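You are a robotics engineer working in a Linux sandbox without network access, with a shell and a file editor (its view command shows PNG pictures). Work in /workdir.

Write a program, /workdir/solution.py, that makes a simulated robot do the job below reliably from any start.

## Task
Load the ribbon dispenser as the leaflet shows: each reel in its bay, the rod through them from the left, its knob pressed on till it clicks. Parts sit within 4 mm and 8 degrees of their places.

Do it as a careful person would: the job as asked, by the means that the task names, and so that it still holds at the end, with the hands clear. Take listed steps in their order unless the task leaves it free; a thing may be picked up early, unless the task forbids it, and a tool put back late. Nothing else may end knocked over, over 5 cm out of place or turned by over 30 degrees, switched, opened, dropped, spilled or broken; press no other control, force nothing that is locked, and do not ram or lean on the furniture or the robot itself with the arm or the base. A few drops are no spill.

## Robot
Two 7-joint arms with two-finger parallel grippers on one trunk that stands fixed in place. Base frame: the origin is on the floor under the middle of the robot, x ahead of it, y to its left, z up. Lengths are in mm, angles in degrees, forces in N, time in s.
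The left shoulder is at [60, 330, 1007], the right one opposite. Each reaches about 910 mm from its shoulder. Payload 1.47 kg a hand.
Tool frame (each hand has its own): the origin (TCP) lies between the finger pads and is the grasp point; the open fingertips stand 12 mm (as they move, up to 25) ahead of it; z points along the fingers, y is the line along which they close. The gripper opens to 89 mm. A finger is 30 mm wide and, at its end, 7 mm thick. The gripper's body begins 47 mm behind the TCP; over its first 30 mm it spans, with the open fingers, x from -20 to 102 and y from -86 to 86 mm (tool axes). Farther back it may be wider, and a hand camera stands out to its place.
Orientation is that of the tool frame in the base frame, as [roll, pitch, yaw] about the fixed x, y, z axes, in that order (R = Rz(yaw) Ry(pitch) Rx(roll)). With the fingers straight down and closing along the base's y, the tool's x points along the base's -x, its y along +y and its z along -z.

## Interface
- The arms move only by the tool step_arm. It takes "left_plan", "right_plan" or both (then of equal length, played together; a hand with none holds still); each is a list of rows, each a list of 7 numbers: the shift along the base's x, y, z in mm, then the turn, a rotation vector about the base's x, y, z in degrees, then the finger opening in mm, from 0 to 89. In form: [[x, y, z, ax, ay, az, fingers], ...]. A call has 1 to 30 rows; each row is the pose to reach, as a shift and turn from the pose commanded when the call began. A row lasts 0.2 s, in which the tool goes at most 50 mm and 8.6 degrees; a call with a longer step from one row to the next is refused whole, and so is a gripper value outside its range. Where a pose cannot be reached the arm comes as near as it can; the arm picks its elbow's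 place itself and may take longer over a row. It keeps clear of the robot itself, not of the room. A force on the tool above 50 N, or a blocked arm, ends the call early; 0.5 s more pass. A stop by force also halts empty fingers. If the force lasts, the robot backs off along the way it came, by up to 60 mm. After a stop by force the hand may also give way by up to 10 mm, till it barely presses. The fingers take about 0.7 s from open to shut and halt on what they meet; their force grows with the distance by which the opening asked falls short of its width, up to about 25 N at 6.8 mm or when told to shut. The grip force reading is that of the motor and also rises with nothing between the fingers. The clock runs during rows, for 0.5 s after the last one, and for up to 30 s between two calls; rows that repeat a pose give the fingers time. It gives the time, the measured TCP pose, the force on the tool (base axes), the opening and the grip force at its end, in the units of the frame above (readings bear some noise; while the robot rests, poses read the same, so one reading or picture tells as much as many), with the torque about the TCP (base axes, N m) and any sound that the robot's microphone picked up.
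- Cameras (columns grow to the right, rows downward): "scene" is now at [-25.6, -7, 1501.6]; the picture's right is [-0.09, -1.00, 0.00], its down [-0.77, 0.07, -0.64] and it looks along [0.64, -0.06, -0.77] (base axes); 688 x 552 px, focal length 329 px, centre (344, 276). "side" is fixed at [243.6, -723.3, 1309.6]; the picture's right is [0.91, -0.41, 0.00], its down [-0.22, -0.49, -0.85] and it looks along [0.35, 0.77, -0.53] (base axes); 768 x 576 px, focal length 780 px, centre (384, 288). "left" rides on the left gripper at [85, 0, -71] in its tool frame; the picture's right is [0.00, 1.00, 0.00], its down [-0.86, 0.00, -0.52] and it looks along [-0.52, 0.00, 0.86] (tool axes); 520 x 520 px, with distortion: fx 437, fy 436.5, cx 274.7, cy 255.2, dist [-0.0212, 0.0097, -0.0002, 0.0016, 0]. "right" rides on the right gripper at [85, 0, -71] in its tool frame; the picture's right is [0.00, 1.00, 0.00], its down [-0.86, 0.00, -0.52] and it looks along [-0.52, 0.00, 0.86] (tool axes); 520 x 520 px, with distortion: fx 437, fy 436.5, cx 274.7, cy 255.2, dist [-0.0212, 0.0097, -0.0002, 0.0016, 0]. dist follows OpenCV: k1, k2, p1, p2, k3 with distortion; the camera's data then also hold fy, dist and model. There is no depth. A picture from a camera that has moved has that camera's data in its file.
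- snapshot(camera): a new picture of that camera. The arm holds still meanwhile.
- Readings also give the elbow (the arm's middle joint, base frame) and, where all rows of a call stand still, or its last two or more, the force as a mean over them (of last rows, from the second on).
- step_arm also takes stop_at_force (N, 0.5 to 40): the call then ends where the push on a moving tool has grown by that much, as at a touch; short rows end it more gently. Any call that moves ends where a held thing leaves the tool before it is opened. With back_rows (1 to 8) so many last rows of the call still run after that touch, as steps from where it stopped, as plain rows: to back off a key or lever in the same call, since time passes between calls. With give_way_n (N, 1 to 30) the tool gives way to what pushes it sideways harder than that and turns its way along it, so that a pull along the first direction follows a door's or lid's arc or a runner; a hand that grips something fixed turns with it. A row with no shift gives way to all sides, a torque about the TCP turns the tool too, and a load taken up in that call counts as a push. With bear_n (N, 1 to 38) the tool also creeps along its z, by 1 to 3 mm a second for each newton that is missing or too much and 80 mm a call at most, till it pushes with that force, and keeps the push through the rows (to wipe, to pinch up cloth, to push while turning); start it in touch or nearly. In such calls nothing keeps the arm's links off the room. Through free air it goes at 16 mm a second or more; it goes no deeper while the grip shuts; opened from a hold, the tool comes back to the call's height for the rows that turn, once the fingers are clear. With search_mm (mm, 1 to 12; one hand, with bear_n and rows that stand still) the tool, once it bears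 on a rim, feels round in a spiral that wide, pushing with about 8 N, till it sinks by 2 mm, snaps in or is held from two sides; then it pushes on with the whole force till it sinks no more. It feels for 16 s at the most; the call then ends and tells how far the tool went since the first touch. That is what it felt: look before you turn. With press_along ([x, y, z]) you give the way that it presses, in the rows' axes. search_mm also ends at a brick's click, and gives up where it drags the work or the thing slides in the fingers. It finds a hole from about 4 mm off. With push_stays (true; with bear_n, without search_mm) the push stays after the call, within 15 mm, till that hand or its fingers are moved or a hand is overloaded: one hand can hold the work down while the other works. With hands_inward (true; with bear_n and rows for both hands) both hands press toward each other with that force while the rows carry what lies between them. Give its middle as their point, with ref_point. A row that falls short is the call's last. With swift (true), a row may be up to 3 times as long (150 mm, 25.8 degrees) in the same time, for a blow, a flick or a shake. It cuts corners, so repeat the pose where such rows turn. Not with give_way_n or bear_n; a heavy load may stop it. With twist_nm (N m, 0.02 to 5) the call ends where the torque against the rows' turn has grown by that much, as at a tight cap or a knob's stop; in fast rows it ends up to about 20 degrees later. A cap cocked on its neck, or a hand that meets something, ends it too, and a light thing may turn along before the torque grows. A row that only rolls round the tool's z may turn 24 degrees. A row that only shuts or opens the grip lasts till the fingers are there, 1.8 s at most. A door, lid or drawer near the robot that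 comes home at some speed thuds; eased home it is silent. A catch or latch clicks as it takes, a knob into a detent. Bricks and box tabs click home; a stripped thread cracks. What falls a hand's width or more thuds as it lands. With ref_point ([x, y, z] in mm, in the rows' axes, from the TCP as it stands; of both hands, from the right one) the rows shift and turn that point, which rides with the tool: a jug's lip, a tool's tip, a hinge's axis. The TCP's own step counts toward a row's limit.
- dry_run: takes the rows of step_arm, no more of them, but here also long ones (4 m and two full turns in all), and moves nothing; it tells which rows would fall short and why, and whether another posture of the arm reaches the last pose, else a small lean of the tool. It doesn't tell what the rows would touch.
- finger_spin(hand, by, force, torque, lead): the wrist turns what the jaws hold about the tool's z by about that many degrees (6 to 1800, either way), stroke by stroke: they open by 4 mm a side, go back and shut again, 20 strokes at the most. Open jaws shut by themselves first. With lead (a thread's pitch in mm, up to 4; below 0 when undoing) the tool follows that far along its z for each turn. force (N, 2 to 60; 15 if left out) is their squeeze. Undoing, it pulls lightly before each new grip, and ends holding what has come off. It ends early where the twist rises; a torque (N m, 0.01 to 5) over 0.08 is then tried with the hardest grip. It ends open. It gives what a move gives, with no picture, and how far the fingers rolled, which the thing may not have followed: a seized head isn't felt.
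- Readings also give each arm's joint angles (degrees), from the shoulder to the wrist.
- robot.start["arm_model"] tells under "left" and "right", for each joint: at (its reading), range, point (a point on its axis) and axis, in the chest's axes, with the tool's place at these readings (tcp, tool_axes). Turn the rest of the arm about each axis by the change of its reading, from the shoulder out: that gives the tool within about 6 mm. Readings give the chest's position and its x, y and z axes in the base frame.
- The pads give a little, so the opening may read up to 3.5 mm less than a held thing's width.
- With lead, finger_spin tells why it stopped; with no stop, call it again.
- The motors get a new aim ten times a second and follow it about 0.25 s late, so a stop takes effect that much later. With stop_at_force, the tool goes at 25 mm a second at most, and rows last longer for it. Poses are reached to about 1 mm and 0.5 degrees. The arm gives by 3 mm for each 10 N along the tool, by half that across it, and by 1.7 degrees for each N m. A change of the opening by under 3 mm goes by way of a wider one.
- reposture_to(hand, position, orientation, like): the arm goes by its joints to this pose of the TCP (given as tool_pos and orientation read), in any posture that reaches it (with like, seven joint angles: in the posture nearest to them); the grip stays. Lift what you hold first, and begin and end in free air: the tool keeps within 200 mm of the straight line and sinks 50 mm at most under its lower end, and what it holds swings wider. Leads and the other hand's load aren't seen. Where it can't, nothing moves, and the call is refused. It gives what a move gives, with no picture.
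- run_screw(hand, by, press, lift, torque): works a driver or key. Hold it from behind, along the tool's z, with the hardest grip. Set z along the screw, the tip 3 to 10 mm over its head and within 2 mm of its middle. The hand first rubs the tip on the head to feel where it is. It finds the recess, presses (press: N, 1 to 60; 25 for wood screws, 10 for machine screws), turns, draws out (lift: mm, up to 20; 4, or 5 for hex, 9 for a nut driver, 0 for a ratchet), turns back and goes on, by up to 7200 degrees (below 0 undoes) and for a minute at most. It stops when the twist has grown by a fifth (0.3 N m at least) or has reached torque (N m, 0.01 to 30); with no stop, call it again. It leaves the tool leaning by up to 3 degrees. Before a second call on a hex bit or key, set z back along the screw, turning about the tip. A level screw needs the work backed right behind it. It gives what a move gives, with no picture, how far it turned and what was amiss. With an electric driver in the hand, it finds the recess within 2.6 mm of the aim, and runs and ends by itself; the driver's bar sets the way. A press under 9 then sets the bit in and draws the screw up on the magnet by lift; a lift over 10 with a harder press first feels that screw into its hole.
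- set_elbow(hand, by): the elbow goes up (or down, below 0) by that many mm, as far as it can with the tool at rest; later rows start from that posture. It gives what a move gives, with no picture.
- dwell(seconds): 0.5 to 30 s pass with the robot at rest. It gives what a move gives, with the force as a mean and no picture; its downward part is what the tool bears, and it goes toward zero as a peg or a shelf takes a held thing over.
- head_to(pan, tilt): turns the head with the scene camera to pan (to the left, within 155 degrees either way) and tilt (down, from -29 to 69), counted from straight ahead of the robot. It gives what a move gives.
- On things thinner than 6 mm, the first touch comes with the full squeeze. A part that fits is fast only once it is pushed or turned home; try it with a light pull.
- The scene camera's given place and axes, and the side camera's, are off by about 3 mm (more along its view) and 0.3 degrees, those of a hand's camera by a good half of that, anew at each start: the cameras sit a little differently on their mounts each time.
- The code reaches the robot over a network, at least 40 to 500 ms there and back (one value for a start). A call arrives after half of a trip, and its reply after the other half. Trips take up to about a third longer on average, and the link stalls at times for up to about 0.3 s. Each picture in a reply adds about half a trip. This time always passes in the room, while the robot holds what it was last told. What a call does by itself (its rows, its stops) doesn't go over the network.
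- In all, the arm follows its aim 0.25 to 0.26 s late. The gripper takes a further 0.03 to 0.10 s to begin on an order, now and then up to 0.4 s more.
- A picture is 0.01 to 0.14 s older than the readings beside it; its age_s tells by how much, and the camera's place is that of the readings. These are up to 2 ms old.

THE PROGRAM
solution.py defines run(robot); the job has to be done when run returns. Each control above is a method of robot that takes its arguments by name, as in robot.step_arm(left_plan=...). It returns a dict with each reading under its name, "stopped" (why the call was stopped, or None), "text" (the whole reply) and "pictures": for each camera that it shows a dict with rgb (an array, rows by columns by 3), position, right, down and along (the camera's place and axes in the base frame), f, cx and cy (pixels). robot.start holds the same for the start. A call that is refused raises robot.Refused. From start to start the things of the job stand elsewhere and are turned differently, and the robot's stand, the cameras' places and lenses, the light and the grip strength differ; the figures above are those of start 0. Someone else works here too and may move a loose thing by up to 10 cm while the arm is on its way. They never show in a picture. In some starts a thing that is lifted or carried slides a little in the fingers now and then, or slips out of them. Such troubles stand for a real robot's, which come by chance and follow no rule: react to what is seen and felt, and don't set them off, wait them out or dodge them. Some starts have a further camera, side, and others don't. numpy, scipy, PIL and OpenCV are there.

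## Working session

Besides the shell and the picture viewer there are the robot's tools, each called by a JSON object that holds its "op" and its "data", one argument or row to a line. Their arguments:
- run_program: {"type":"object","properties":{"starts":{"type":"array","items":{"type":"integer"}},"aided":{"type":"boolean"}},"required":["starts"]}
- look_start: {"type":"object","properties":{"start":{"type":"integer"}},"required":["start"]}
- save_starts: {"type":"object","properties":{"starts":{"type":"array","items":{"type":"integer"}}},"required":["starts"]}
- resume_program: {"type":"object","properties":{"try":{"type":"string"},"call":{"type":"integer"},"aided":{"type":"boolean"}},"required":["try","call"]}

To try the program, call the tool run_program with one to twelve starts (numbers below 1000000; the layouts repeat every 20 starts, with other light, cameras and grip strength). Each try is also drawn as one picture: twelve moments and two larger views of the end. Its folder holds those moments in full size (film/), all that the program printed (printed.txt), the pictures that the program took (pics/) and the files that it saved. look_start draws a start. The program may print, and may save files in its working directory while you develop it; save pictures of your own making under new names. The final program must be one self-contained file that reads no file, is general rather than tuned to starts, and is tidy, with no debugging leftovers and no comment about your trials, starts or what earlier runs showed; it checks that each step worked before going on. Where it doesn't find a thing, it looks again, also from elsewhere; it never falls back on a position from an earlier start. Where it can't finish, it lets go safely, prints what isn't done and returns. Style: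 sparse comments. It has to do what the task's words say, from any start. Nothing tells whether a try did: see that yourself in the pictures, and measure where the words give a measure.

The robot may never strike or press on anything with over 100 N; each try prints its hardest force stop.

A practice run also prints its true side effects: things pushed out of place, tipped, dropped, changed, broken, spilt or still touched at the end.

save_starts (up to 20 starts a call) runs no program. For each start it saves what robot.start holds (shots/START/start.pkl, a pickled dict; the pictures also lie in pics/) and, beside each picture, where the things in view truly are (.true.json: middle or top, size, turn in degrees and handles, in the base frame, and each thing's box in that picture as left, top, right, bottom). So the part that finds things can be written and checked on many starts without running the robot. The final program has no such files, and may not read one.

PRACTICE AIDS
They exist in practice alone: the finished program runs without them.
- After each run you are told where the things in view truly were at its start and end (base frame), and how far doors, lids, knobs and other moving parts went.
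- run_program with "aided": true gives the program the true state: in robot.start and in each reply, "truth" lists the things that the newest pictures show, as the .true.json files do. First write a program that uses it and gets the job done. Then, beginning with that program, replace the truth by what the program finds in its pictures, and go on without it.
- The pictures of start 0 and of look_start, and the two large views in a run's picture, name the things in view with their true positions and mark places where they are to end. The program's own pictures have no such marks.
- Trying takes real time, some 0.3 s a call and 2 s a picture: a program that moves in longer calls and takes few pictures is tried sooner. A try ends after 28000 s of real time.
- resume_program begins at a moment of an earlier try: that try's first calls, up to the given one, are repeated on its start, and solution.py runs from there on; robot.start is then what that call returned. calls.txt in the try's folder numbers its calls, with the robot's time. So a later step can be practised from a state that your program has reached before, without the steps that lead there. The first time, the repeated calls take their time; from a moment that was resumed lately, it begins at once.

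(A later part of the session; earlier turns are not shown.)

```bash
cd /workdir; sed -n 1,620p solution.py
```

```text
"""Loads the ribbon dispenser: three reels into their bays, the rod from the left, then the knob."""
import collections
import contextlib
import functools
import itertools

import cv2
import numpy as np
from scipy.spatial import ConvexHull
from scipy.spatial.transform import Rotation

X, Y, Z = np.eye(3)
TABLE, TABLE_TINT, CELL = 740.0, (-0.12, -0.105), 4
GRID = np.arange(330, 900, CELL), np.arange(-600, 500, CELL)

# The stand's x runs from its left wall to its right one; the x of a round part is its axis.
WALL, HOLE, SEAT = 54.5, 52.0, 49.5
REEL, KNOB, SHAFT = 27.0, 11.0, 4.0
SHOULDER, TIP = 12.0, 138.5
HOME = TIP - SHOULDER

# Where fingers close on a part: the middle along its axis, half the length they may cover, and their gap.
Hold = collections.namedtuple('Hold', 'x span width by_ends')


class Trouble(Exception):
    pass


# A useless picture can also upset the arithmetic on it.
FAULTS = Trouble, ValueError, ArithmeticError, LookupError, cv2.error


def turn(v):
    return cv2.Rodrigues(np.radians(np.asarray(v, float)))[0]


def angles(R):
    return Rotation.from_matrix(R).as_rotvec(degrees=True)


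def wrap(a):
    return (a + 180) % 360 - 180


def size(v):
    return np.linalg.norm(v, axis=-1)


def unit(v):
    return v / (size(v)[..., None] + 1e-9)


def heading(v):
    return np.degrees(np.arctan2(v[1], v[0]))


def between(a, b):
    return np.degrees(np.arctan2(size(np.cross(a, b)), a @ b))


def swing(a, b):
    """The least rotation that takes direction a to direction b."""
    return turn(unit(np.cross(a, b)) * between(a, b))


def lattice(*ranges):
    return np.stack(np.meshgrid(*ranges, indexing='ij'), -1).reshape(-1, len(ranges))


CELLS = lattice(*GRID, [TABLE])


class Pose:
    def __init__(self, p=(0, 0, 0), R=np.eye(3)):
        self.p, self.R = np.array(p, float), np.array(R, float)

    def __matmul__(self, other):
        if isinstance(other, Pose):
            return Pose(self @ other.p, self.R @ other.R)
        return np.asarray(other, float) @ self.R.T + self.p

    def __add__(self, shift):
        return Pose(self.p + shift, self.R)

    def inv(self):
        return Pose(-self.p @ self.R, self.R.T)

    def nudged(self, step):
        return Pose(self.p + step[:3], turn(step[3:]) @ self.R)

    def step_to(self, other):
        return np.r_[other.p - self.p, angles(other.R @ self.R.T)]

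    def near(self, other, mm, degrees):
        step = self.step_to(other)
        return size(step[:3]) < mm and size(step[3:]) < degrees

    @property
    def axis(self):
        return self.R[:, 0]

    @property
    def yaw(self):
        return heading(self.axis)


def cell(points):
    return tuple(np.searchsorted(GRID[i][:-1], points[..., i] - CELL / 2) for i in (0, 1))


def flat(p, yaw):
    return Pose(p, turn(yaw * Z))


class Shape:
    """Convex solids, with points along the edges that a camera can see on them."""

    def __init__(self, step=2.0):
        self.step = step
        self.solids, self.cones = [], []
        self.points = self.tangents = self.corners = self.skin = self.moat = np.zeros((0, 3))

    def add(self, points, tangents):
        self.points = np.r_[self.points, points]
        self.tangents = np.r_[self.tangents, np.broadcast_to(tangents, points.shape)]

    def spread(self, a, b):
        n = max(1, int(size(b - a) / self.step + 0.3))
        return a + np.outer((np.arange(n) + 0.5) / n, b - a)

    def line(self, a, b):
        a, b = np.array(a, float), np.array(b, float)
        self.add(self.spread(a, b), unit(b - a))

    def ring(self, x, r, z=0.0, n=None):
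        n = n or int(6.3 * r / self.step) + 6
        t = np.arange(n) * 2 * np.pi / n
        c, s = np.cos(t), np.sin(t)
        return np.c_[np.full(n, x), r * c, z + r * s], np.c_[0 * t, -s, c]

    def solid(self, corners):
        self.solids.append(np.unique(ConvexHull(corners).equations.round(5), axis=0))
        self.corners = np.r_[self.corners, corners]

    def prism(self, x0, x1, outline, edges=True):
        a, b = (np.c_[np.full(len(outline), x), outline] for x in (x0, x1))
        self.solid(np.r_[a, b])
        for i in range(len(outline) if edges else 0):
            for p, q in ((a[i - 1], a[i]), (b[i - 1], b[i]), (a[i], b[i])):
                if max(p[2], q[2]) > 0:
                    self.line(p, q)

    def box(self, x0, x1, y0, y1, z0, z1, edges=True):
        self.prism(x0, x1, [(y0, z0), (y1, z0), (y1, z1), (y0, z1)], edges)

    def lathe(self, profile, rings):
        self.solid(np.vstack([self.ring(x, r, n=20)[0] for x, r in profile]))
        self.cones += list(zip(profile, profile[1:]))
        for i in rings:
            self.add(*self.ring(*profile[i]))

    def edges(self, eye):
        """Fixed edges, and the outlines of round surfaces as seen from eye."""
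        points, tangents = [self.points], [self.tangents]
        for (x0, r0), (x1, r1) in self.cones:
            c = (r0 + (eye[0] - x0) * (r1 - r0) / (x1 - x0)) / (size(eye[1:]) + 1e-9)
            if abs(c) < 1:
                for t in np.arctan2(eye[2], eye[1]) + np.array([-1, 1]) * np.arccos(c):
                    out = np.array([0, np.cos(t), np.sin(t)])
                    a, b = x0 * X + r0 * out, x1 * X + r1 * out
                    points.append(self.spread(a, b))
                    tangents.append(np.broadcast_to(unit(b - a), points[-1].shape))
        return np.vstack(points), np.vstack(tangents)

    def hides(self, eye, points, grow=-0.25):
        hidden = np.zeros(len(points), bool)
        for planes in self.solids:
            start = planes[:, :3] @ eye + planes[:, 3] - grow
            rate = (points - eye) @ planes[:, :3].T + 1e-9
            t = -start / rate
            hidden |= np.where(rate < 0, t, 0).max(1) < np.where(rate > 0, t, 1).min(1)
        return hidden

    def distance(self, points):
        return min((points @ s[:, :3].T + s[:, 3]).max(1).min() for s in self.solids)


class Body:
    """A thing of the job; one that is held or loaded rides with its carrier."""

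    level, half, tilt, sure, berth, height = False, 11.0, 10, 0.42, 0.0, 50.0
    headings = 20, 50, -10, 90, -50, -90, 130, 170, -160, -130

    def __init__(self, name, step):
        self.name, self.shape = name, Shape(step)
        self.local, self.carrier, self.hold, self.cramped, self.laid = None, None, None, False, []

    @property
    def pose(self):
        return self.carrier.pose @ self.local if self.carrier else self.local

    @pose.setter
    def pose(self, pose):
        self.local = self.carrier.pose.inv() @ pose if self.carrier else pose

    @property
    def held(self):
        return bool(self.carrier) and (not isinstance(self.carrier, Body) or self.carrier.held)

    @property
    def holds(self):
        return Hold(0, self.half, round(2 * self.radius), False), Hold(0, 0.7 * self.radius, round(2 * self.half), True)

    @property
    def width(self):
        return self.hold.width

    @property
    def bottom(self):
        return (self.pose @ self.shape.corners)[:, 2].min()

    def ride(self, carrier):
        pose, self.carrier = self.pose, carrier
        self.pose = pose

    def drop(self):
        x, y, z = self.pose.p
        self.pose = flat((x, y, TABLE if self.level else min(z, TABLE + HOLE)), self.pose.yaw)


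class Stand(Body):
    level, radius, middle, sure, height, tint = True, 45.0, 25.0, 0.35, 75.0, (0.21, -0.33, 0.09, 0.13)

    def __init__(self):
        super().__init__('stand', 2.5)
        s = self.shape
        s.box(-68, 68, -42, 42, 0, 13)
        for side, divider in ((-1, -23.3), (1, 15.35)):
            s.box(side * 44.5, side * WALL, -19.8, 19.8, 13, 67.7)
            rail = [(9.2, 13), (30, 13), (30, 35.3), (26.1, 35.3), (9.2, 21.1)]
            s.prism(-44.4, 44.4, np.array(rail) * (side, 1))
            s.box(divider - 1.4, divider + 1.4, -30, 30, 13, 41.7)
            for x in (44.5, WALL):
                s.add(*s.ring(side * x, 5.8, HOLE))
        self.foot = lattice(np.linspace(-68, 68, 9), np.linspace(-42, 42, 5), [0])
        s.skin = np.r_[lattice(np.linspace(-62, 62, 9), [-36, 36], [11]),
                       lattice([-51, 51], [-14, 0, 14], [25, 66])]

    def lies(self):
        return [(turn(yaw * Z), [0.0]) for yaw in range(0, 360, 6)]


class Leaflet(Body):
    level, radius, middle, berth, tint = True, 130.0, 130.0, 11.0, (0.04, -0.08, 0.1, 0.12)

    def __init__(self):
        super().__init__('leaflet', 8.0)
        s = self.shape
        s.prism(-210, 210, [(0, 0), (143, 265), (195, 265), (195, 0)], edges=False)
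        face = [(-209, 0, 1), (-209, 143, 265), (209, 143, 265), (209, 0, 1)]
        for i in range(4):
            s.line(face[i - 1], face[i])
        s.skin = np.array([(x, 143 * t, 265 * t) for x, t in lattice(np.linspace(-195, 195, 9), [0.04, 0.45, 0.95])])


class Reel(Body):
    radius, middle, perch, sunk, berth, height = REEL, 35.0, 32.0, 17.0, 1.2, 74.0

    def __init__(self, name, width, bay, tint):
        super().__init__(name, 2.5)
        self.half, self.place, self.tint = width / 2, Pose((bay, 0, SEAT)), tint
        s, inner = self.shape, self.half - 1.5
        for side in (-1, 1):
            s.lathe(sorted([(side * self.half, REEL), (side * inner, REEL)]), [0, 1])
            for r in (5.7, 8.8, 16):
                s.add(*s.ring(side * self.half, r))
        s.lathe([(-inner, 24.2), (inner, 24.2)], [0, 1])
        s.skin = np.vstack([s.ring(x * inner, 22, n=12)[0] for x in (-1, 0, 1)])

    def lies(self):
        rolling = [(turn(yaw * Z), [27, 38, 50, 64, 92]) for yaw in range(0, 180, 10)]
        leaning = [(turn(yaw * Z) @ turn(pitch * Y), [30, 48, 66, 84])
                   for yaw in range(0, 360, 20) for pitch in (25, 55)]
        return rolling + leaning + [(turn(90 * Y), self.half + np.array([0, 12, 24, 42, 66]))]


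class Rod(Body):
    radius, middle, perch, sunk, tint, tilt = KNOB, 22.0, 23.0, 1.5, (0.03, -0.05, 0.06, 0.08), 20
    place, headings = Pose((-WALL - SHOULDER, 0, HOLE - 0.5)), (-90, -60, -120, -30, -150, 90, 60, 120)
    holds = Hold(0, 11, 22, False), Hold(62, 20, 8, False), Hold(112, 12, 8, False)

    def __init__(self):
        super().__init__('rod', 2.5)
        s = self.shape
        s.lathe([(-12, 7.8), (-9.3, KNOB), (9.3, KNOB), (SHOULDER, 7.8)], [0, 1, 2, 3])
        s.lathe([(SHOULDER, SHAFT), (TIP - 6.4, SHAFT), (TIP, 1.8)], [])
        s.add(*s.ring(TIP, 1.8, n=16))
        s.skin = np.r_[s.ring(-6, 7, n=6)[0], s.ring(6, 7, n=6)[0], np.outer(np.linspace(20, 130, 12), X)]
        s.moat = np.r_[lattice(np.linspace(25, 125, 6), [-9, 9], [0]), lattice([-6, 6], [-16, 16], [0])]

    def lies(self):
        slopes = ((1.5, [12, 26, 51]), (-14, [12]), (12, [36]))
        return [(turn(yaw * Z) @ turn(pitch * Y), heights) for yaw in range(0, 360, 3) for pitch, heights in slopes]


class Knob(Body):
    """Its hole opens toward its x."""

    radius, middle, perch, sunk, sure, tint = KNOB, 20.0, 16.0, 6.0, 0.36, (-0.68, -0.03, 0.2, 0.1)
    place = flat((WALL + 13.5, 0, HOLE - 0.7), 180)

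    def __init__(self):
        super().__init__('knob', 1.5)
        s = self.shape
        s.lathe([(-12, 8.1), (-9.1, KNOB), (9.1, KNOB), (12, 8.1)], [0, 1, 2, 3])
        s.skin = np.r_[s.ring(-8, 8.5, n=8)[0], s.ring(8, 8.5, n=8)[0]]

    def lies(self):
        rolling = [(turn(yaw * Z), [11, 23, 51]) for yaw in range(0, 180, 15)]
        leaning = [(turn(yaw * Z) @ turn(45 * Y), [14]) for yaw in range(0, 360, 20)]
        return rolling + leaning + [(turn(90 * Y), [12, 22])]


class Camera:
    """How a camera is off its given place, and its colour cast; till these are measured, it is rough."""

    def __init__(self, rough=False):
        self.error, self.tinge, self.rough = Pose(), np.zeros(2), rough


class View:
    """One picture, with the means to find and measure bodies in it."""

    def __init__(self, picture, camera, given, bodies, hands):
        self.camera, self.given, self.bodies, self.hands = camera, given, bodies, hands
        self.f = np.array([picture['f'], picture.get('fy', picture['f'])], float)
        self.c = np.array([picture['cx'], picture['cy']], float)
        rgb = np.asarray(picture['rgb'], np.float32)
        self.extent = np.array(rgb.shape[1::-1])
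        if 'dist' in picture:
            K = np.r_[np.c_[np.diag(self.f), self.c], [Z]]
            maps = cv2.initUndistortRectifyMap(K, np.array(picture['dist'], float), None, K,
                                               rgb.shape[1::-1], cv2.CV_32FC1)
            rgb = cv2.remap(rgb, *maps, cv2.INTER_CUBIC, borderMode=cv2.BORDER_REPLICATE).clip(0, 255)
        self.light = cv2.GaussianBlur((rgb / 255) ** 2.2, (0, 0), 0.7)
        log = np.log(cv2.GaussianBlur(rgb, (0, 0), 0.9) + 10)
        self.raw, self.bright = log[..., ::2] - log[..., 1:2], log.mean(2)
        self.untinge(camera.tinge)

    @property
    def pose(self):
        return self.given @ self.camera.error

    def untinge(self, tinge):
        self.chroma, self.colours = self.raw - np.clip(tinge, -0.18, 0.18), {}

    def project(self, points):
        q = self.pose.inv() @ points
        return q[..., :2] / np.maximum(q[..., 2:], 1) * self.f + self.c

    def cast(self, pixel, z):
        pose = self.pose
        ray = pose.R @ np.r_[(pixel - self.c) / self.f, 1]
        return pose.p + ray * (z - pose.p[2]) / min(ray[2], -0.05)

    def scale(self, point):
        return self.f[0] / max((self.pose.inv() @ point)[2], 50)

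    def sample(self, image, uv):
        u, v = np.clip(np.round(uv), 0, self.extent - 1).astype(int).T
        return image[v, u]

    def shows(self, points, *but):
        eye, uv = self.pose.p, self.project(points)
        seen = ((uv > 5) & (uv < self.extent - 6)).all(1)
        covers = [(b.shape, b.pose, -0.25) for b in self.bodies if b.local and b not in but]
        for shape, pose, grow in covers + [(shape, pose, 1.5) for shape, pose in self.hands]:
            back = pose.inv()
            seen[seen] = ~shape.hides(back @ eye, back @ points[seen], grow)
        return seen

    def probe(self, image, body, points):
        points = body.pose @ points
        return self.sample(image, self.project(points[self.shows(points, body)]))

    def outline(self, body, pose, alone=False):
        """The body's edge points that should show, their pixels and their normals in the picture."""
        eye = pose.inv() @ self.pose.p
        points, tangents = body.shape.edges(eye)
        seen = ~body.shape.hides(eye, points)
        if not alone:
            seen[seen] = self.shows(pose @ points[seen], body)
        points, ahead = pose @ points[seen], pose @ (points + 0.1 * tangents)[seen]
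        uv = self.project(points)
        return points, uv, unit(self.project(ahead) - uv)[:, ::-1] * (-1, 1)

    def edges(self, uv, normal, reach):
        """How far along each normal the four clearest edges lie, and how clear they are."""
        offsets = np.arange(-reach - 1.5, reach + 1.6, 0.5)
        profile = 0
        for aside in (-1.5, 0, 1.5):
            at = (uv + aside * normal[:, ::-1] * (-1, 1))[:, None] + offsets[:, None] * normal[:, None]
            at = at.astype(np.float32)
            profile += cv2.remap(self.light, at[..., 0], at[..., 1], cv2.INTER_CUBIC,
                                 borderMode=cv2.BORDER_REPLICATE)
        slope = size(profile[:, 2:] - profile[:, :-2])
        before, here, after = slope[:, :-2], slope[:, 1:-1], slope[:, 2:]
        contrast = here / (size(profile[:, 2:-2]) + 0.1)
        clear = np.where((here >= before) & (here > after), contrast / (contrast + 0.08), 0)
        exact = offsets[2:-2] + 0.25 * np.clip((before - after) / (before - 2 * here + after - 1e-9), -1, 1)
        best = np.argsort(-clear, 1)[:, :4]
        return np.take_along_axis(exact, best, 1), np.take_along_axis(clear, best, 1)

    def colour(self, tint):
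        """How like a tint each pixel is: log red/green, log blue/green, and the spread of both."""
        if tint not in self.colours:
            like = np.clip(2 - size((self.chroma - tint[:2]) / tint[2:]), 0, 1)
            if size(tint[:2]) < 0.2:
                like *= np.clip((self.bright - np.percentile(self.bright, 80) + 0.9) * 2, 0, 1)
            self.colours[tint] = like.astype(np.float32)
        return self.colours[tint]

    def table_tint(self, near):
        """The colour of the table top round a point, as this camera renders it."""
        cells = lattice(*[np.arange(-120, 121, 6)] * 2, [0]) + (*near[:2], TABLE)
        raw = self.sample(self.raw, self.project(cells[self.shows(cells)]))
        if len(raw) < 50:
            raise Trouble('the table does not show')
        return np.median(raw[raw[:, 0] <= np.percentile(raw[:, 0], 40)], 0)

    def table(self, near):
        return size((self.raw - self.table_tint(near)) / (0.08, 0.12)) < 1

    def vacancy(self, target):
        """A test for points near target: do they keep clear of all that shows and has no model?"""
        table = self.table(target.pose.p)
        known = [b for b in self.bodies if b is target or b.local and (b.level or b.carrier)]

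        def bare(points):
            uv = self.project(points)
            free = self.sample(table, uv) | ((uv < 0) | (uv > self.extent)).any(1)
            for shape, pose in [(b.shape, b.pose) for b in known] + self.hands:
                free[~free] = shape.hides(pose.inv() @ self.pose.p, pose.inv() @ points[~free], 3)
            return free

        def vacant(points):
            for share in (0, 0.5, 1):
                points = points[~bare(points - share * np.outer(points[:, 2] - TABLE, Z))]
            return len(points) < 3
        return vacant

    def match(self, body):
        """From 0 to 1: how well the picture bears out the body's pose."""
        _, uv, normal = self.outline(body, body.pose)
        skin, moat = (self.probe(self.colour(body.tint), body, points) for points in (body.shape.skin, body.shape.moat))
        if len(uv) < 15 or not body.level and body.bottom < TABLE - 8:
            return 0.0
        offset, clear = self.edges(uv, normal, 2)
        tinted = min(1, 0.3 + 1.4 * (skin.sum() + 0.5) / (len(skin) + 1))
        apart = 1 - 0.5 * moat.sum() / (len(moat) + 1)
        return (clear * np.exp(-0.5 * offset ** 2)).max(1).mean() * tinted * apart

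    def spots(self, body, near, within, most):
        """Places on the table where there is a patch of the body's colour and size."""
        family = [b for b in self.bodies if body in (b, b.carrier)]
        like, r = np.max([self.colour(b.tint) for b in family], 0), body.radius * self.scale(near)
        patch = cv2.GaussianBlur(like, (0, 0), 0.6 * r) - cv2.GaussianBlur(like, (0, 0), 1.5 * r)
        peaks = (patch > 0.06) & (patch >= cv2.dilate(patch, np.ones((int(r) * 2 + 1,) * 2)))
        v, u = np.nonzero(peaks)
        places = [self.cast(np.array([u[i], v[i]]), TABLE + body.middle) for i in np.argsort(-patch[v, u])]
        places = [p for p in places if size((p - near)[:2]) < within]
        return [p for p in places if self.shows(p[None] + 8 * Z, *family)[0]][:most]

    def evidence(self, body, blur):
        """Maps of edges in eight directions, and one of the body's colour."""
        feature = np.dstack([self.bright, 1.5 * self.chroma]).astype(np.float32)
        gx, gy = (cv2.Sobel(feature, cv2.CV_32F, *d) / 8 for d in ((1, 0), (0, 1)))
        along = [size(gx * np.cos(t) + gy * np.sin(t)) for t in np.arange(8) * np.pi / 8]
        maps, kernel = [], np.ones((int(blur) * 2 + 1,) * 2)
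        for i in range(8):
            edge = np.maximum(along[i] - along[i - 4], 0).astype(np.float32)
            maps.append(cv2.GaussianBlur(cv2.dilate(edge / (edge + 0.03), kernel), (0, 0), blur))
        return np.array(maps + [self.colour(body.tint)])

    def guesses(self, body, maps, spot, lies, span, step):
        """The best place round a spot for each way the body may lie."""
        camera, found = self.pose, []
        square = lattice(*[np.arange(-span, span + 0.1, step)] * 2, [0])
        for R, heights in lies:
            rise = body.middle if isinstance(body, Stand) else 0
            centres = [self.cast(self.project(spot), TABLE + h + rise) - rise * Z for h in heights]
            places = np.vstack([square + c for c in centres])
            pose = Pose(np.mean(centres, 0), R)
            points, _, normal = self.outline(body, pose, alone=True)
            skip = len(points) // 100 + 1
            kind = np.round(np.arctan2(normal[::skip, 1], normal[::skip, 0]) * 8 / np.pi).astype(int) % 8
            n, m = len(kind), len(body.shape.skin)
            spokes = (np.r_[points[::skip], pose @ body.shape.skin] - pose.p) @ camera.R
            q = (camera.inv() @ places).astype(np.float32)[:, None] + spokes.astype(np.float32)
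            u, v = (np.clip(q[..., i] / q[..., 2] * self.f[i] + self.c[i] + 0.5, 0, self.extent[i] - 1).astype(int)
                    for i in (0, 1))
            score = maps[np.r_[kind, [8] * m], v, u] @ np.r_[np.ones(n) / max(n, 1), np.full(m, 0.4 / m)]
            found.append((score.max(), Pose(places[score.argmax()], R)))
        return found

    def choose(self, body, guesses, reach, needed):
        before, best = body.local, (needed, None)
        for _, pose in sorted(guesses, key=lambda guess: -guess[0])[:6]:
            body.pose = pose
            fit([body], [self], (reach + 3, 4, 2))
            shown, whole = (len(self.outline(body, body.pose, alone)[0]) for alone in (False, True))
            if shown > whole / 4:
                best = max(best, (self.match(body), body.local), key=lambda pair: pair[0])
        body.local = best[1] or before
        return best[1] is not None

    def find(self, body, near, within, needed):
        step, span = (4.0, body.radius) if body.level else (2.5, 0.7 * body.radius)
        blur = max(1.0, 0.5 * step * self.scale(near))
        maps, guesses = self.evidence(body, blur), []
        for spot in self.spots(body, near, within, 6 if isinstance(body, Rod) else 2):
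            guesses += self.guesses(body, maps, spot, body.lies(), span, step)
        return self.choose(body, guesses, max(3, 2 * blur), needed)

    def find_near(self, body, rotations, needed):
        middle = body.pose.p
        lies = [(R, middle[2] - TABLE + np.array([-5, 0, 5])) for R in rotations]
        guesses = self.guesses(body, self.evidence(body, 3), middle, lies, 16, 2)
        return self.choose(body, guesses, 6, needed)

    def face(self, knob, radius):
        """A ring on the end of the knob that is toward the camera."""
        return knob.pose @ knob.shape.ring(12 * np.sign((knob.pose.inv() @ self.pose.p)[0]), radius)[0]

    def hole(self, knob):
        """Above 0 if that end is the one with the hole."""
        inner, outer = (self.sample(self.bright, self.project(self.face(knob, r))) for r in (2.5, 6.6))
        return np.median(outer) - np.median(inner) - 0.15

    def find_leaflet(self, leaflet, near):
        lies = [(turn(yaw * Z), [0.0]) for yaw in range(-105, -74, 3)]
        guesses = self.guesses(leaflet, self.evidence(leaflet, 1.5), near, lies, 220, 6)
        return self.choose(leaflet, guesses, 3, 0.4)


def best_step(J, offsets, clear, prior, moved, reach):
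    """Of many starting points, the step that lays the most model edges on picture edges."""
    n, k = J.shape
    outer = (J[:, :, None] * J[:, None]).reshape(n, -1)
    scatter = np.linalg.cholesky(np.linalg.inv(J.T @ J * k / n / (reach / 2) ** 2 + 4 * np.diag(prior)))
    steps = np.random.default_rng(0).normal(size=(60 if reach > 2 else 1, k)) @ scatter.T
    steps[0] = 0
    for width in np.geomspace(max(0.8, reach / 3), 0.7, 7):
        miss = (offsets - (steps @ J.T)[..., None]).astype(np.float32)
        like = clear * np.exp(-0.5 * (miss / np.float32(width)) ** 2)
        pick = like.argmax(2)[..., None]
        miss, weight = (np.take_along_axis(a, pick, 2)[..., 0] for a in (miss, like))
        stiffness = (weight @ outer).reshape(-1, k, k) + np.diag(prior)
        steps += np.linalg.solve(stiffness, ((weight * miss) @ J - prior * (moved + steps))[..., None])[..., 0]
    return steps[(weight.sum(1) - (moved + steps) ** 2 @ prior).argmax()]


def fit(bodies, views, reaches=(5, 3, 2), camera=None):
    """Moves the bodies, and the camera on its mount if one is given, till model and picture edges agree."""
    n = 6 * len(bodies)
    rough = not camera and any(view.camera.rough for view in views)
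    slack = [(20, 20, 4 if rough else 0.001, 0.001, 0.001, 20) if b.level else (10, 10, 10, 8, 8, 8) for b in bodies]
    for body in bodies:
        if body.level and not rough:
            body.drop()
    prior = 1 / np.r_[np.ravel(slack), [2.5] * 3 + [0.2] * 3 if camera else []] ** 2
    for reach in reaches:
        found = []
        for view, (i, body) in itertools.product(views, enumerate(bodies)):
            points, uv, normal = view.outline(body, body.pose)
            if len(uv):
                q, lean = view.pose.inv() @ points, normal * view.f
                pull = np.c_[lean, -(lean * q[:, :2]).sum(1) / q[:, 2]] / q[:, 2:]
                outer = pull @ view.pose.R.T
                J = np.zeros((len(uv), len(prior)))
                J[:, 6 * i:6 * i + 6] = np.c_[outer, np.radians(np.cross(points - body.pose.p, outer))]
                if view.camera is camera:
                    J[:, n:] = -np.c_[pull, np.radians(np.cross(q, pull))]
                found.append((J, *view.edges(uv, normal, reach)))
        if not found:
            return
        moved = np.r_[np.zeros(n), Pose().step_to(camera.error) if camera else []]
        step = best_step(*map(np.vstack, zip(*found)), prior, moved, reach)
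        for body, pose in [(b, b.pose.nudged(step[6 * i:6 * i + 6])) for i, b in enumerate(bodies)]:
            body.pose = pose
        if camera:
            camera.error = camera.error @ Pose().nudged(step[n:])


def balance(body, views):
    """Measures the colour cast of a camera on a body that its views show."""
    raw = np.vstack([view.probe(view.raw, body, body.shape.skin) for view in views])
    views[0].camera.tinge = np.median(raw, 0) - body.tint[:2]


def fingertip(gap):
    return np.interp(gap, (0, 22, 54, 62, 75, 89), (24.5, 25, 22.2, 21, 17.5, 12))


def hand_boxes(gap):
    """The gripper as boxes in the tool frame; the first two are the ends of the fingers."""
    tip, y = fingertip(gap), gap / 2
    boxes = [(-15, 15, y, y + 7, tip - 22, tip), (-15, 15, y, y + 17, tip - 45, tip - 16),
             (-20, 20, y, y + 42, -80, tip - 45)]
    boxes = [(x0, x1, side * y0, side * y1, z0, z1) for x0, x1, y0, y1, z0, z1 in boxes for side in (1, -1)]
    return boxes + [(-40, 40, -50, 50, -110, -60), (-50, 50, -50, 50, -300, -100),
                    (-78, -40, -30, 30, -155, -95), (50, 102, -16, 16, -100, -55)]


def hand_shape(gap, parts):
    shape = Shape()
    for box in hand_boxes(gap)[:parts]:
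        shape.box(*box, edges=False)
    return shape
```

```bash
cd /workdir; sed -n 620,1130p solution.py
```

```text
    return shape


@functools.lru_cache(None)
def hand_points(gap):
    return np.vstack([lattice(*[np.linspace(a, b, int(abs(b - a) / (6 if i < 2 else 20)) + 2)
                                for a, b in np.reshape(box, (3, 2))]) for i, box in enumerate(hand_boxes(gap))])


def tool(yaw, tilt=0.0):
    """Fingers down with the camera toward yaw; tilt raises the camera's side."""
    return turn(yaw * Z) @ turn(-tilt * Y) @ np.diag([1.0, -1, -1])


def placing(grip, point, direction):
    """The tool pose that sets a part, held at grip, on point with its axis along direction."""
    tilt = wrap(2 * heading(grip.axis[::2])) / 2 if abs(grip.axis[1]) < 0.7 else 0
    R = tool(heading(direction) - heading(tool(0, tilt) @ grip.axis), tilt)
    R = swing(R @ grip.axis, direction) @ R
    return Pose(point - R @ grip.p, R)


def camera_pose(picture):
    axes = np.c_[picture['right'], picture['down'], picture['along']]
    return Pose(picture['position'], Rotation.from_matrix(axes).as_matrix())


class Link:
    """Calls the robot, keeps its latest readings and listens for a click."""

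    def __init__(self, robot):
        self.robot, self.readings, self.clicked = robot, robot.start, False

    def __call__(self, control, **arguments):
        try:
            reply = getattr(self.robot, control)(**arguments)
        except self.robot.Refused as refusal:
            raise Trouble(f'{control} was refused: {refusal}')
        if control != 'snapshot':
            self.readings = reply
        self.clicked |= any(sound in str(reply.get('heard')) for sound in ('snap', 'click'))
        return reply


class Arm:
    def __init__(self, link, name):
        self.link, self.name = link, name
        self.sense = 1 if name == 'right' else -1
        start = link.readings
        self.model = {key: np.array(value) for key, value in start['arm_model'][name].items()}
        self.chest = np.array(start['chest position'])
        self.shoulder = self.chest + self.model['point'][0]
        self.rest = Pose((350, -430 * self.sense, TABLE + 290), tool(70 * self.sense))
        self.camera = Camera(rough=True)
        self.mount = self.pose.inv() @ camera_pose(link('snapshot', camera=name)['pictures'][name])
        self.aim, self.opening, self.load, self.width, self.origin = self.pose, 89, None, 0, None

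    def read(self, key):
        return np.array(self.link.readings[f'{self.name}_{key}'], float)

    @property
    def pose(self):
        return Pose(self.read('tool_pos'), Rotation.from_euler('xyz', self.read('orientation'), True).as_matrix())

    @property
    def gap(self):
        return float(self.read('finger_gap'))

    @property
    def touches(self):
        return size(self.read('ft_force')) > 2.2

    @property
    def twisted(self):
        joints, (low, high) = self.read('joint angles'), self.model['range'].T
        return abs(joints[2]) > 60 or np.minimum(joints - low, high - joints).min() < 4

    def forward(self, joints):
        model, link, points, axes = self.model, Pose(self.chest), [], []
        for axis, point, angle in zip(unit(model['axis']), model['point'], joints - model['at']):
            points.append(link @ point)
            axes.append(link.R @ axis)
            R = turn(axis * angle)
            link = link @ Pose(point - R @ point, R)
        return link @ Pose(model['tcp'], model['tool_axes'].T), np.array(points), np.array(axes)

    def posture(self, goal):
        """Joint angles for goal with the elbow up, or None."""
        bearing = heading(goal.p - self.shoulder)
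        joints = np.array([self.sense * bearing, 25, 0, 100, 0, 55, self.sense * wrap(bearing - goal.yaw)])
        for _ in range(25):
            pose, points, axes = self.forward(joints)
            miss = pose.step_to(goal) * np.repeat([1, 3.5], 3)
            if size(miss) < 1:
                joints[6] = wrap(joints[6])
                return joints
            J = np.c_[np.radians(np.cross(axes, pose.p - points)), 3.5 * axes].T
            J[:, 2] = 0
            change = np.linalg.solve(J.T @ J + 0.03 * np.eye(7), J.T @ miss)
            joints += change * min(1, 20 / np.abs(change).max())
        return None

    def reaches(self, goal, spare=1.0):
        wrist = goal @ (-150 * Z) - self.shoulder
        joints, (low, high) = self.posture(goal + 15 * spare * unit(wrist)), self.model['range'].T
        return joints is not None and np.minimum(joints - low, high - joints).min() > 18 * spare

    def spin(self, pose, wrist=0.0):
        """The tool's yaw, counted so that the last joint never has to pass its stop."""
        middle = heading(pose.p - self.shoulder) - self.sense * wrist
        return middle + wrap(heading(np.cross(Z, pose.R[:, 1])) - middle)

    def path(self, start, goal, speed=28.0):
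        first = self.spin(start, self.read('joint angles')[6] if start is self.aim else 0)
        spin = self.spin(goal) - first
        if size(goal.p - start.p) < 80 and abs(wrap(spin)) < 15:
            spin = wrap(spin)
        upright = turn(-first * Z) @ start.R
        lean = angles(turn(-(first + spin) * Z) @ goal.R @ upright.T)
        n = int(max(size(goal.p - start.p) / speed, (abs(spin) + size(lean)) / 5.3)) + 1
        t = np.arange(1, n + 1) / n
        return [Pose(start.p + (goal.p - start.p) * s, turn((first + spin * s) * Z) @ turn(lean * s) @ upright)
                for s in t - 0.09 * np.sin(2 * np.pi * t)]

    def play(self, poses, **stops):
        """Runs through poses; tells whether it got to their end."""
        while poses:
            part, poses = poses[:30], poses[30:]
            rows = [[*map(float, self.aim.step_to(pose)), self.opening] for pose in part]
            stopped = self.link('step_arm', **{f'{self.name}_plan': rows}, **stops)['stopped']
            miss = part[-1].step_to(self.pose)
            short = size(miss[:3]) > 12 or size(miss[3:]) > 4
            self.aim = self.pose if stopped or short else part[-1]
            if stopped or short:
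                if self.load:
                    self.link('dwell', seconds=0.5)
                    self.check_load()
                return False
        return True

    def move(self, *goals):
        poses = [self.aim]
        for goal in goals:
            if size(poses[-1].step_to(goal)) > 0.5:
                poses += self.path(poses[-1], goal, 22 if self.load else 28)
        if not self.play(poses[1:] + poses[-1:] * 2):
            raise Trouble(f'the {self.name} arm was stopped on its way')
        self.aim = self.aim.nudged(0.5 * self.aim.step_to(self.pose))
        self.check_load()

    def settle(self, goal, within, across=np.zeros(3)):
        """Corrects the pose while the hand is free; along the direction across it has to be twice as exact."""
        for _ in range(8):
            miss = self.pose.step_to(goal)
            if self.touches or max(np.abs(miss[:3]).max(), 2 * abs(miss[:3] @ across), 1.6 * size(miss[3:])) < within:
                break
            if size(miss) > 6:
                self.move(goal)
            elif not self.play([self.aim.nudged(0.7 * miss)] * 2):
                raise Trouble(f'the {self.name} arm was stopped')

    def feel(self, shift, force=3.0, speed=2.0):
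        """A straight move that ends at a touch; tells whether it went all the way."""
        n = int(size(shift) / speed) + 1
        free = self.play([self.aim + shift * i / n for i in range(1, n + 1)], stop_at_force=force)
        self.check_load()
        return free

    def relax(self):
        """Takes back any push that the hand exerts."""
        self.play([self.pose] * 3)
        self.check_load()

    def fingers(self, opening):
        self.opening = opening
        if abs(self.gap - opening) > 2:
            self.play([self.aim] * 3)

    def take(self, body, width):
        self.fingers(0)
        if abs(self.gap - width) > 4:
            self.fingers(min(89, width + 22))
            raise Trouble(f'the fingers missed the {body.name}')
        body.ride(self)
        self.load, self.width, self.origin = body, self.gap, None

    def release(self, carrier=None):
        body, self.load = self.load, None
        body.ride(carrier)
        self.fingers(min(89, int(self.width) + 20))

    def check_load(self):
        if self.load and self.gap < max(self.width - 8, self.width / 2):
            body = self.load
            self.release()
            body.drop()
            raise Trouble(f'the {body.name} slipped out of the fingers')

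    def straighten(self):
        """Takes the rest pose with the elbow up."""
        orientation = Rotation.from_matrix(self.rest.R).as_euler('xyz', True)
        self.link('reposture_to', hand=self.name, position=self.rest.p.tolist(),
                  orientation=orientation.tolist(), like=self.posture(self.rest).tolist())
        self.aim = self.pose


class Workplace:
    """Looks for things, and moves the hands and what they hold among them."""

    def __init__(self, robot):
        self.link = Link(robot)
        self.arms = self.left, self.right = Arm(self.link, 'left'), Arm(self.link, 'right')
        self.stand, self.rod, self.knob, self.leaflet = Stand(), Rod(), Knob(), Leaflet()
        self.reels = [Reel('red reel', 18, -34.6, (0.92, 0.05, 0.25, 0.12)),
                      Reel('pink reel', 34, -4.0, (0.45, 0.12, 0.11, 0.09)),
                      Reel('purple reel', 26, 30.6, (0.26, 0.43, 0.11, 0.14))]
        self.bodies = [self.stand, *self.reels, self.rod, self.knob, self.leaflet]
        self.middle, self.tried, self.misses, self.setbacks = np.array([620, -50, TABLE + 25]), [], 0, 0
        self.head_camera, self.overview, self.distances, self.clutter = Camera(), None, None, None

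    def other(self, arm):
        return self.left if arm is self.right else self.right

    def nearest(self, point):
        return sorted(self.arms, key=lambda arm: size((arm.shoulder - point)[:2]))

    def loaded(self):
        return [body for body in self.bodies if body.carrier is self.stand]

    def on_axis(self, x, z=HOLE):
        return self.stand.pose @ (x, 0, z)

    def snap(self, arm=None):
        name = arm.name if arm else 'scene'
        self.link('dwell', seconds=0.5)
        picture = self.link('snapshot', camera=name)['pictures'][name]
        given = camera_pose(picture)
        if arm:
            given.p = arm.pose @ arm.mount.p
            arm.check_load()
        hands = [(hand_shape(a.gap, 6 if a is arm else 10), a.pose) for a in self.arms]
        return View(picture, arm.camera if arm else self.head_camera, given, self.bodies, hands)

    def points(self, arm, pose, gap=None):
        points, body = hand_points(round(arm.gap) if gap is None else gap), arm.load
        return pose @ (np.r_[points, body.local @ np.r_[body.shape.corners, body.shape.skin]] if body else points)

    def clear(self, points, margin, but=(), caution=1.0):
        for body in self.bodies:
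            if body.local and body not in but and not body.held:
                near, needed = body.pose.inv() @ points, margin + caution * body.berth
                near = near[size(near) < size(body.shape.corners).max() + needed]
                if len(near) and body.shape.distance(near) < needed:
                    return False
        return points[:, 2].min() > TABLE + min(margin, 2)

    def apart(self, points, arm, pose):
        return hand_shape(arm.gap, 10).distance(pose.inv() @ points) > 35

    def raised(self, arm, pose, extra=0):
        height = TABLE + (arm.load.height if arm.load else 95) + extra
        return pose + Z * max(0, height - self.points(arm, pose)[:, 2].min())

    def travel(self, arm, goal, alone=True):
        """Up as far as needed, across and gently down."""
        if alone:
            self.park(self.other(arm))
        for wary, back, extra in itertools.product((True, False), (0, -60, -130), (0, 20, 40, 80)):
            start, end = self.raised(arm, arm.aim, extra), self.raised(arm, goal, extra)
            stops = start, start + back * X, end + back * X, end
            way = arm.path(*stops[1:3], 12)
            if (all(self.clear(self.points(arm, pose), 5) for pose in way)
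                    and all(arm.reaches(pose, 0.1) for pose in way[::4] if wary)):
                break
        else:
            raise Trouble(f'there is no free way for the {arm.name} hand')
        if end.p[2] < goal.p[2] + 12:
            return arm.move(*stops, goal)
        arm.move(*stops)
        if not arm.feel(goal.p - arm.aim.p, 6, 5):
            raise Trouble(f'the {arm.name} hand met something on its way down')

    def untwist(self, arm):
        """Takes a twisted arm into the open without turning its hand, and straightens it there."""
        if arm.twisted:
            with contextlib.suppress(Trouble):
                self.travel(arm, Pose(arm.rest.p, arm.aim.R), alone=False)
            if arm.pose.p[2] > TABLE + 170:
                arm.straighten()

    def park(self, arm):
        self.unload(arm)
        self.untwist(arm)
        if size(arm.pose.step_to(arm.rest)) > 15:
            self.travel(arm, arm.rest, alone=False)
            if abs(arm.read('joint angles')[2]) > 20:
                arm.straighten()

    def look(self, arm, target, toward, distance=215, slope=58, beside=()):
        """A picture of target, taken looking toward a heading or as near to it as the arm can."""
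        choices = []
        for aside, steeper, yaw in lattice(range(-180, 180, 15), (-10, 0, 12), range(-100, 101, 50)):
            sight = turn((toward + aside) * Z) @ turn((slope + steeper) * Y) @ X
            R = tool(toward + aside + 180 + yaw)
            R = swing(R @ arm.mount.R[:, 2], sight) @ R
            cost = abs(aside) + abs(steeper) + between(R[:, 2], -Z)
            choices.append((cost, Pose(target - distance * sight - R @ arm.mount.p, R)))
        for _, pose in sorted(choices, key=lambda choice: choice[0]):
            points = self.points(arm, pose, 89)
            if (points[:, 2].min() > TABLE + 70 and self.clear(points, 15) and arm.reaches(pose)
                    and all(self.apart(points, self.other(arm), there) for there in beside)):
                arm.opening = 89
                self.travel(arm, pose, alone=not beside)
                view = self.snap(arm)
                if arm.camera.rough:
                    view.untinge(view.table_tint(target) - TABLE_TINT)
                return view
        raise Trouble(f'the {arm.name} camera cannot get a view')

    def survey(self):
        """Pictures the table, and maps its edges and what is on it besides the stand."""
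        for arm in self.arms:
            self.park(arm)
        view = self.overview = self.snap()
        if self.stand.local:
            back = self.stand.pose.inv()
            free = view.sample(view.table(self.stand.pose.p), view.project(CELLS))
            free |= self.stand.shape.hides(back @ view.pose.p, back @ CELLS, 12)
            free = cv2.medianBlur(free.reshape(len(GRID[0]), -1).astype(np.uint8), 3)
            inward = np.cumsum(free, 0)
            self.clutter = (free == 0) & (inward > 5)
            # The table's front face looks like 20 mm more of its top.
            self.distances = CELL * cv2.distanceTransform(np.pad(free & (inward > 5), 1), cv2.DIST_L2, 5)[1:-1, 1:-1]

    def hints(self, body):
        """Where to look for a body: its last place, patches of its colour on the table, then all along it."""
        if body.local:
            yield body.pose.p[:2]
        around = lattice(*[range(-80, 81, 20)] * 2, [0])
        for _ in range(2):
            self.survey()
            spots = self.overview.spots(body, self.middle, 480, 6)
            yield from [spot[:2] for spot in spots if self.room(spot + around).any()][:2]
        yield from (self.middle + lattice([0], [150, -150, 0, 300, -300], [0]))[:, :2]

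    def locate(self, body, hand=None, side=0):
        """Finds a body with a hand camera; gives the arm and its picture."""
        for n, hint in enumerate(self.hints(body), side + self.misses):
            spot = np.r_[hint, TABLE + body.middle]
            for _ in range(2):
                arm = self.nearest(spot)[0]
                if hand and size((hand.shoulder - spot)[:2]) < 725:
                    arm = hand
                view = self.look(arm, spot, arm.sense * (-50, -130, 60)[n % 3], 230)
                if not self.search(body, view, spot):
                    break
                off, spot[:2] = size((body.pose.p - spot)[:2]), body.pose.p[:2]
                if off < 45:
                    return arm, view
        self.misses += 1
        raise Trouble(f'the {body.name} was not found')

    def search(self, body, view, spot):
        there = self.track(body, view)
        moved = view.find(body, spot, 170, view.match(body) + 0.02 if there else body.sure)
        if moved and body is self.stand:
            self.orient([view])
        return there or moved

    def likeliest(self, body, poses, views):
        """Of several poses of a body, takes the one that suits it and its contents best."""
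        family, found = [b for b in self.bodies if body in (b, b.carrier)], []
        for body.pose in poses:
            fit([body], views)
            found.append((sum(view.match(b) for view in views for b in family), body.pose))
        body.pose = max(found, key=lambda pair: pair[0])[1]

    def orient(self, views):
        self.likeliest(self.stand, [self.stand.pose @ flat((0, 0, 0), yaw) for yaw in (0, 180)], views)

    def track(self, body, view, reach=8):
        """Refits a body near where it should be; tells whether it is there."""
        if not body.local:
            return False
        before = body.local
        fit([body], [view], (reach, 5, 2))
        if view.match(body) > body.sure - 0.06 * body.local.near(before, 1.5, 1.5):
            return True
        body.local = before
        return False

    def follow(self, body, view, within=10):
        before = body.pose
        if not self.track(body, view, 14) or size(before.p - body.pose.p) > within:
            raise Trouble(f'the {body.name} is not where it was')

    def calibrate(self, arm):
        """Finds how the camera sits on the hand, from three views of the stand."""
        if not arm.camera.rough:
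            return
        stand = self.stand
        seen, view = self.locate(stand, arm)
        found = [(view, stand.pose.p, view.match(stand))] if seen is arm else []
        for toward in (-50, -150, 80)[len(found):]:
            view = self.look(arm, self.on_axis(0, 25), arm.sense * (toward + 15 * (self.setbacks % 3)))
            if not self.search(stand, view, self.on_axis(0, 25)):
                raise Trouble('the stand is not where it was')
            found.append((view, stand.pose.p, view.match(stand)))
        views, places, matches = zip(*found)
        unknowns = np.vstack([np.c_[X, Y, -view.pose.R] for view in views])
        x, y, *shift = np.linalg.lstsq(unknowns, np.ravel(np.array(places) - TABLE * Z), rcond=None)[0]
        stand.pose, arm.camera.error, arm.camera.rough = flat((x, y, TABLE), stand.pose.yaw), Pose(shift), False
        fit([stand], views, (5, 3, 2), arm.camera)
        self.orient(views)
        fit([stand], views, (4, 2), arm.camera)
        if any(view.match(stand) < max(stand.sure, match - 0.08) for view, match in zip(views, matches)):
            arm.camera = Camera(rough=True)
            raise Trouble('the views of the stand disagree')
        balance(stand, views)

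    def room(self, points):
        return self.distances[cell(points)]

    def off_stand(self, points):
        return size(np.maximum(np.abs(self.stand.pose.inv() @ points)[..., :2] - (80, 42), 0))

    def space(self, points):
        return np.minimum(self.room(points), self.off_stand(points))

    def stretch(self, points, arms=()):
        return np.max([size((points - arm.shoulder)[..., :2]) for arm in arms or self.arms], 0)

    def grips(self, body):
        """Tool poses that close across a round part's diameter, or on its ends; the firmest first."""
        pose, tip, choices = body.pose + body.hold.x * body.pose.axis, fingertip(body.width), []
        line, by_ends = np.linspace(-1, 1, 12) * body.hold.span, body.hold.by_ends
        lying = abs(pose.axis[2]) < 0.85
        if by_ends and not lying:
            return []
        pose.p[2] = max(pose.p[2], TABLE + SHAFT + 1)
        bottom = (pose @ body.shape.ring(0, body.radius)[0])[:, 2].min() - body.half * abs(pose.axis[2])
        floor = max(bottom, TABLE) + (body.sunk if lying and bottom > TABLE + 5 and not body.cramped else 2.5)
        across, deep = lattice(np.arange(-18, 18.1, 1.5), np.arange(-3, 19, 1.0)).T
        yaws = pose.yaw + 90 * by_ends + np.arange(0, 360, 180 if lying else 30)
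        leans = (0, -12, 12) if body.cramped and lying and not by_ends else (0,)
        for yaw, tilt, lean in lattice(yaws, range(-30, 61, 10), leans):
            R = turn(lean * pose.axis) @ tool(yaw, tilt)
            along = pose.axis * (pose.axis @ R[:, 1])
            R = swing(R[:, 1], unit(along if by_ends else R[:, 1] - along)) @ R
            x, _, z = X if by_ends else pose.axis @ R
            covered = (np.clip((16 - np.abs(across[:, None] + x * line)) / 2, 0, 1)
                       * np.clip((deep[:, None] - z * line + 1) / 7, 0, 1)).mean(1)
            places = pose.p - np.c_[across, 0 * deep, tip - deep] @ R.T
            lowest = places[:, 2] + tip * R[2, 2] - 15 * abs(R[2, 0]) - (body.width / 2 + 18) * abs(R[2, 1])
            awkward = 0.004 * abs(tilt - body.tilt) + 0.02 * abs(lean)
            worth = covered - awkward - 0.01 * np.abs(across) - 0.003 * np.abs(deep - 8)
            good = np.flatnonzero((lowest >= floor) & (covered > 0.25))
            while len(good):
                best = good[worth[good].argmax()]
                choices.append((worth[best], Pose(places[best], R)))
                good = good[size(places[good] - places[best]) > (2.5 if lying else 6)]
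        return [pose for _, pose in sorted(choices, key=lambda choice: -choice[0])]

    def fits(self, body, pose, margin):
        """Whether the hand has room there, both shut on the body and opened."""
        shut, opened = (hand_points(gap) for gap in (body.width, body.width + 22))
        housing, caution = pose @ opened[opened[:, 2] < -50], 0.2 if body.cramped else 1
        return (not self.clutter[cell(housing[housing[:, 2] < TABLE + 42])].any()
                and all(self.clear(pose @ points, margin, [body], caution) for points in (shut, opened)))

    def plan(self, arm, body, uses, suits):
        """A grip that suits, and is free here and at one of the tool poses that uses gives for it."""
        known, useless = {}, set()

        def reaches(pose):
            key = (*pose.R.round(1).ravel(), *pose.p // 50)
            if key not in known:
                known[key] = arm.reaches(pose, 0.8) and arm.reaches(self.raised(arm, pose), 0.4)
            return known[key]

        for pose in self.grips(body):
            grip = pose.inv() @ body.pose
            kind = (*grip.p.round(), *grip.axis.round(1))
            if kind not in useless and reaches(pose) and suits(pose) and self.fits(body, pose, 2 - body.cramped):
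                if any(reaches(use) and self.fits(body, use, 2) for use in uses(grip)):
                    return pose
                useless.add(kind)
        return None

    def pick(self, arm, body, view, uses):
        """Takes a part that view shows; tells whether there was a grip for it."""
        opening, vacant = body.width + 22, view.vacancy(body)
        cradled = abs(body.pose.axis[2]) < 0.12 and body.pose.p[2] > TABLE + body.perch and body.hold == body.holds[0]

        def suits(pose):
            points = pose @ hand_points(opening)
            return (not any(pose.near(tried, 30, 25) for tried in self.tried)
                    and (body.cramped or cradled and pose.R[2, 2] < -0.92 or vacant(points[points[:, 2] < TABLE + 30])))

        pose = self.plan(arm, body, uses, suits)
        if pose is None:
            return False
        self.park(self.other(arm))
        self.tried.append(pose)
        arm.opening = opening
        self.travel(arm, pose @ Pose(-48 * Z))
        close, before = self.snap(arm), body.pose
        self.follow(body, close, 12)
        fit([body], [close, view], (5, 3, 2))
        if close.match(body) < body.sure:
            self.follow(body, close)
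```

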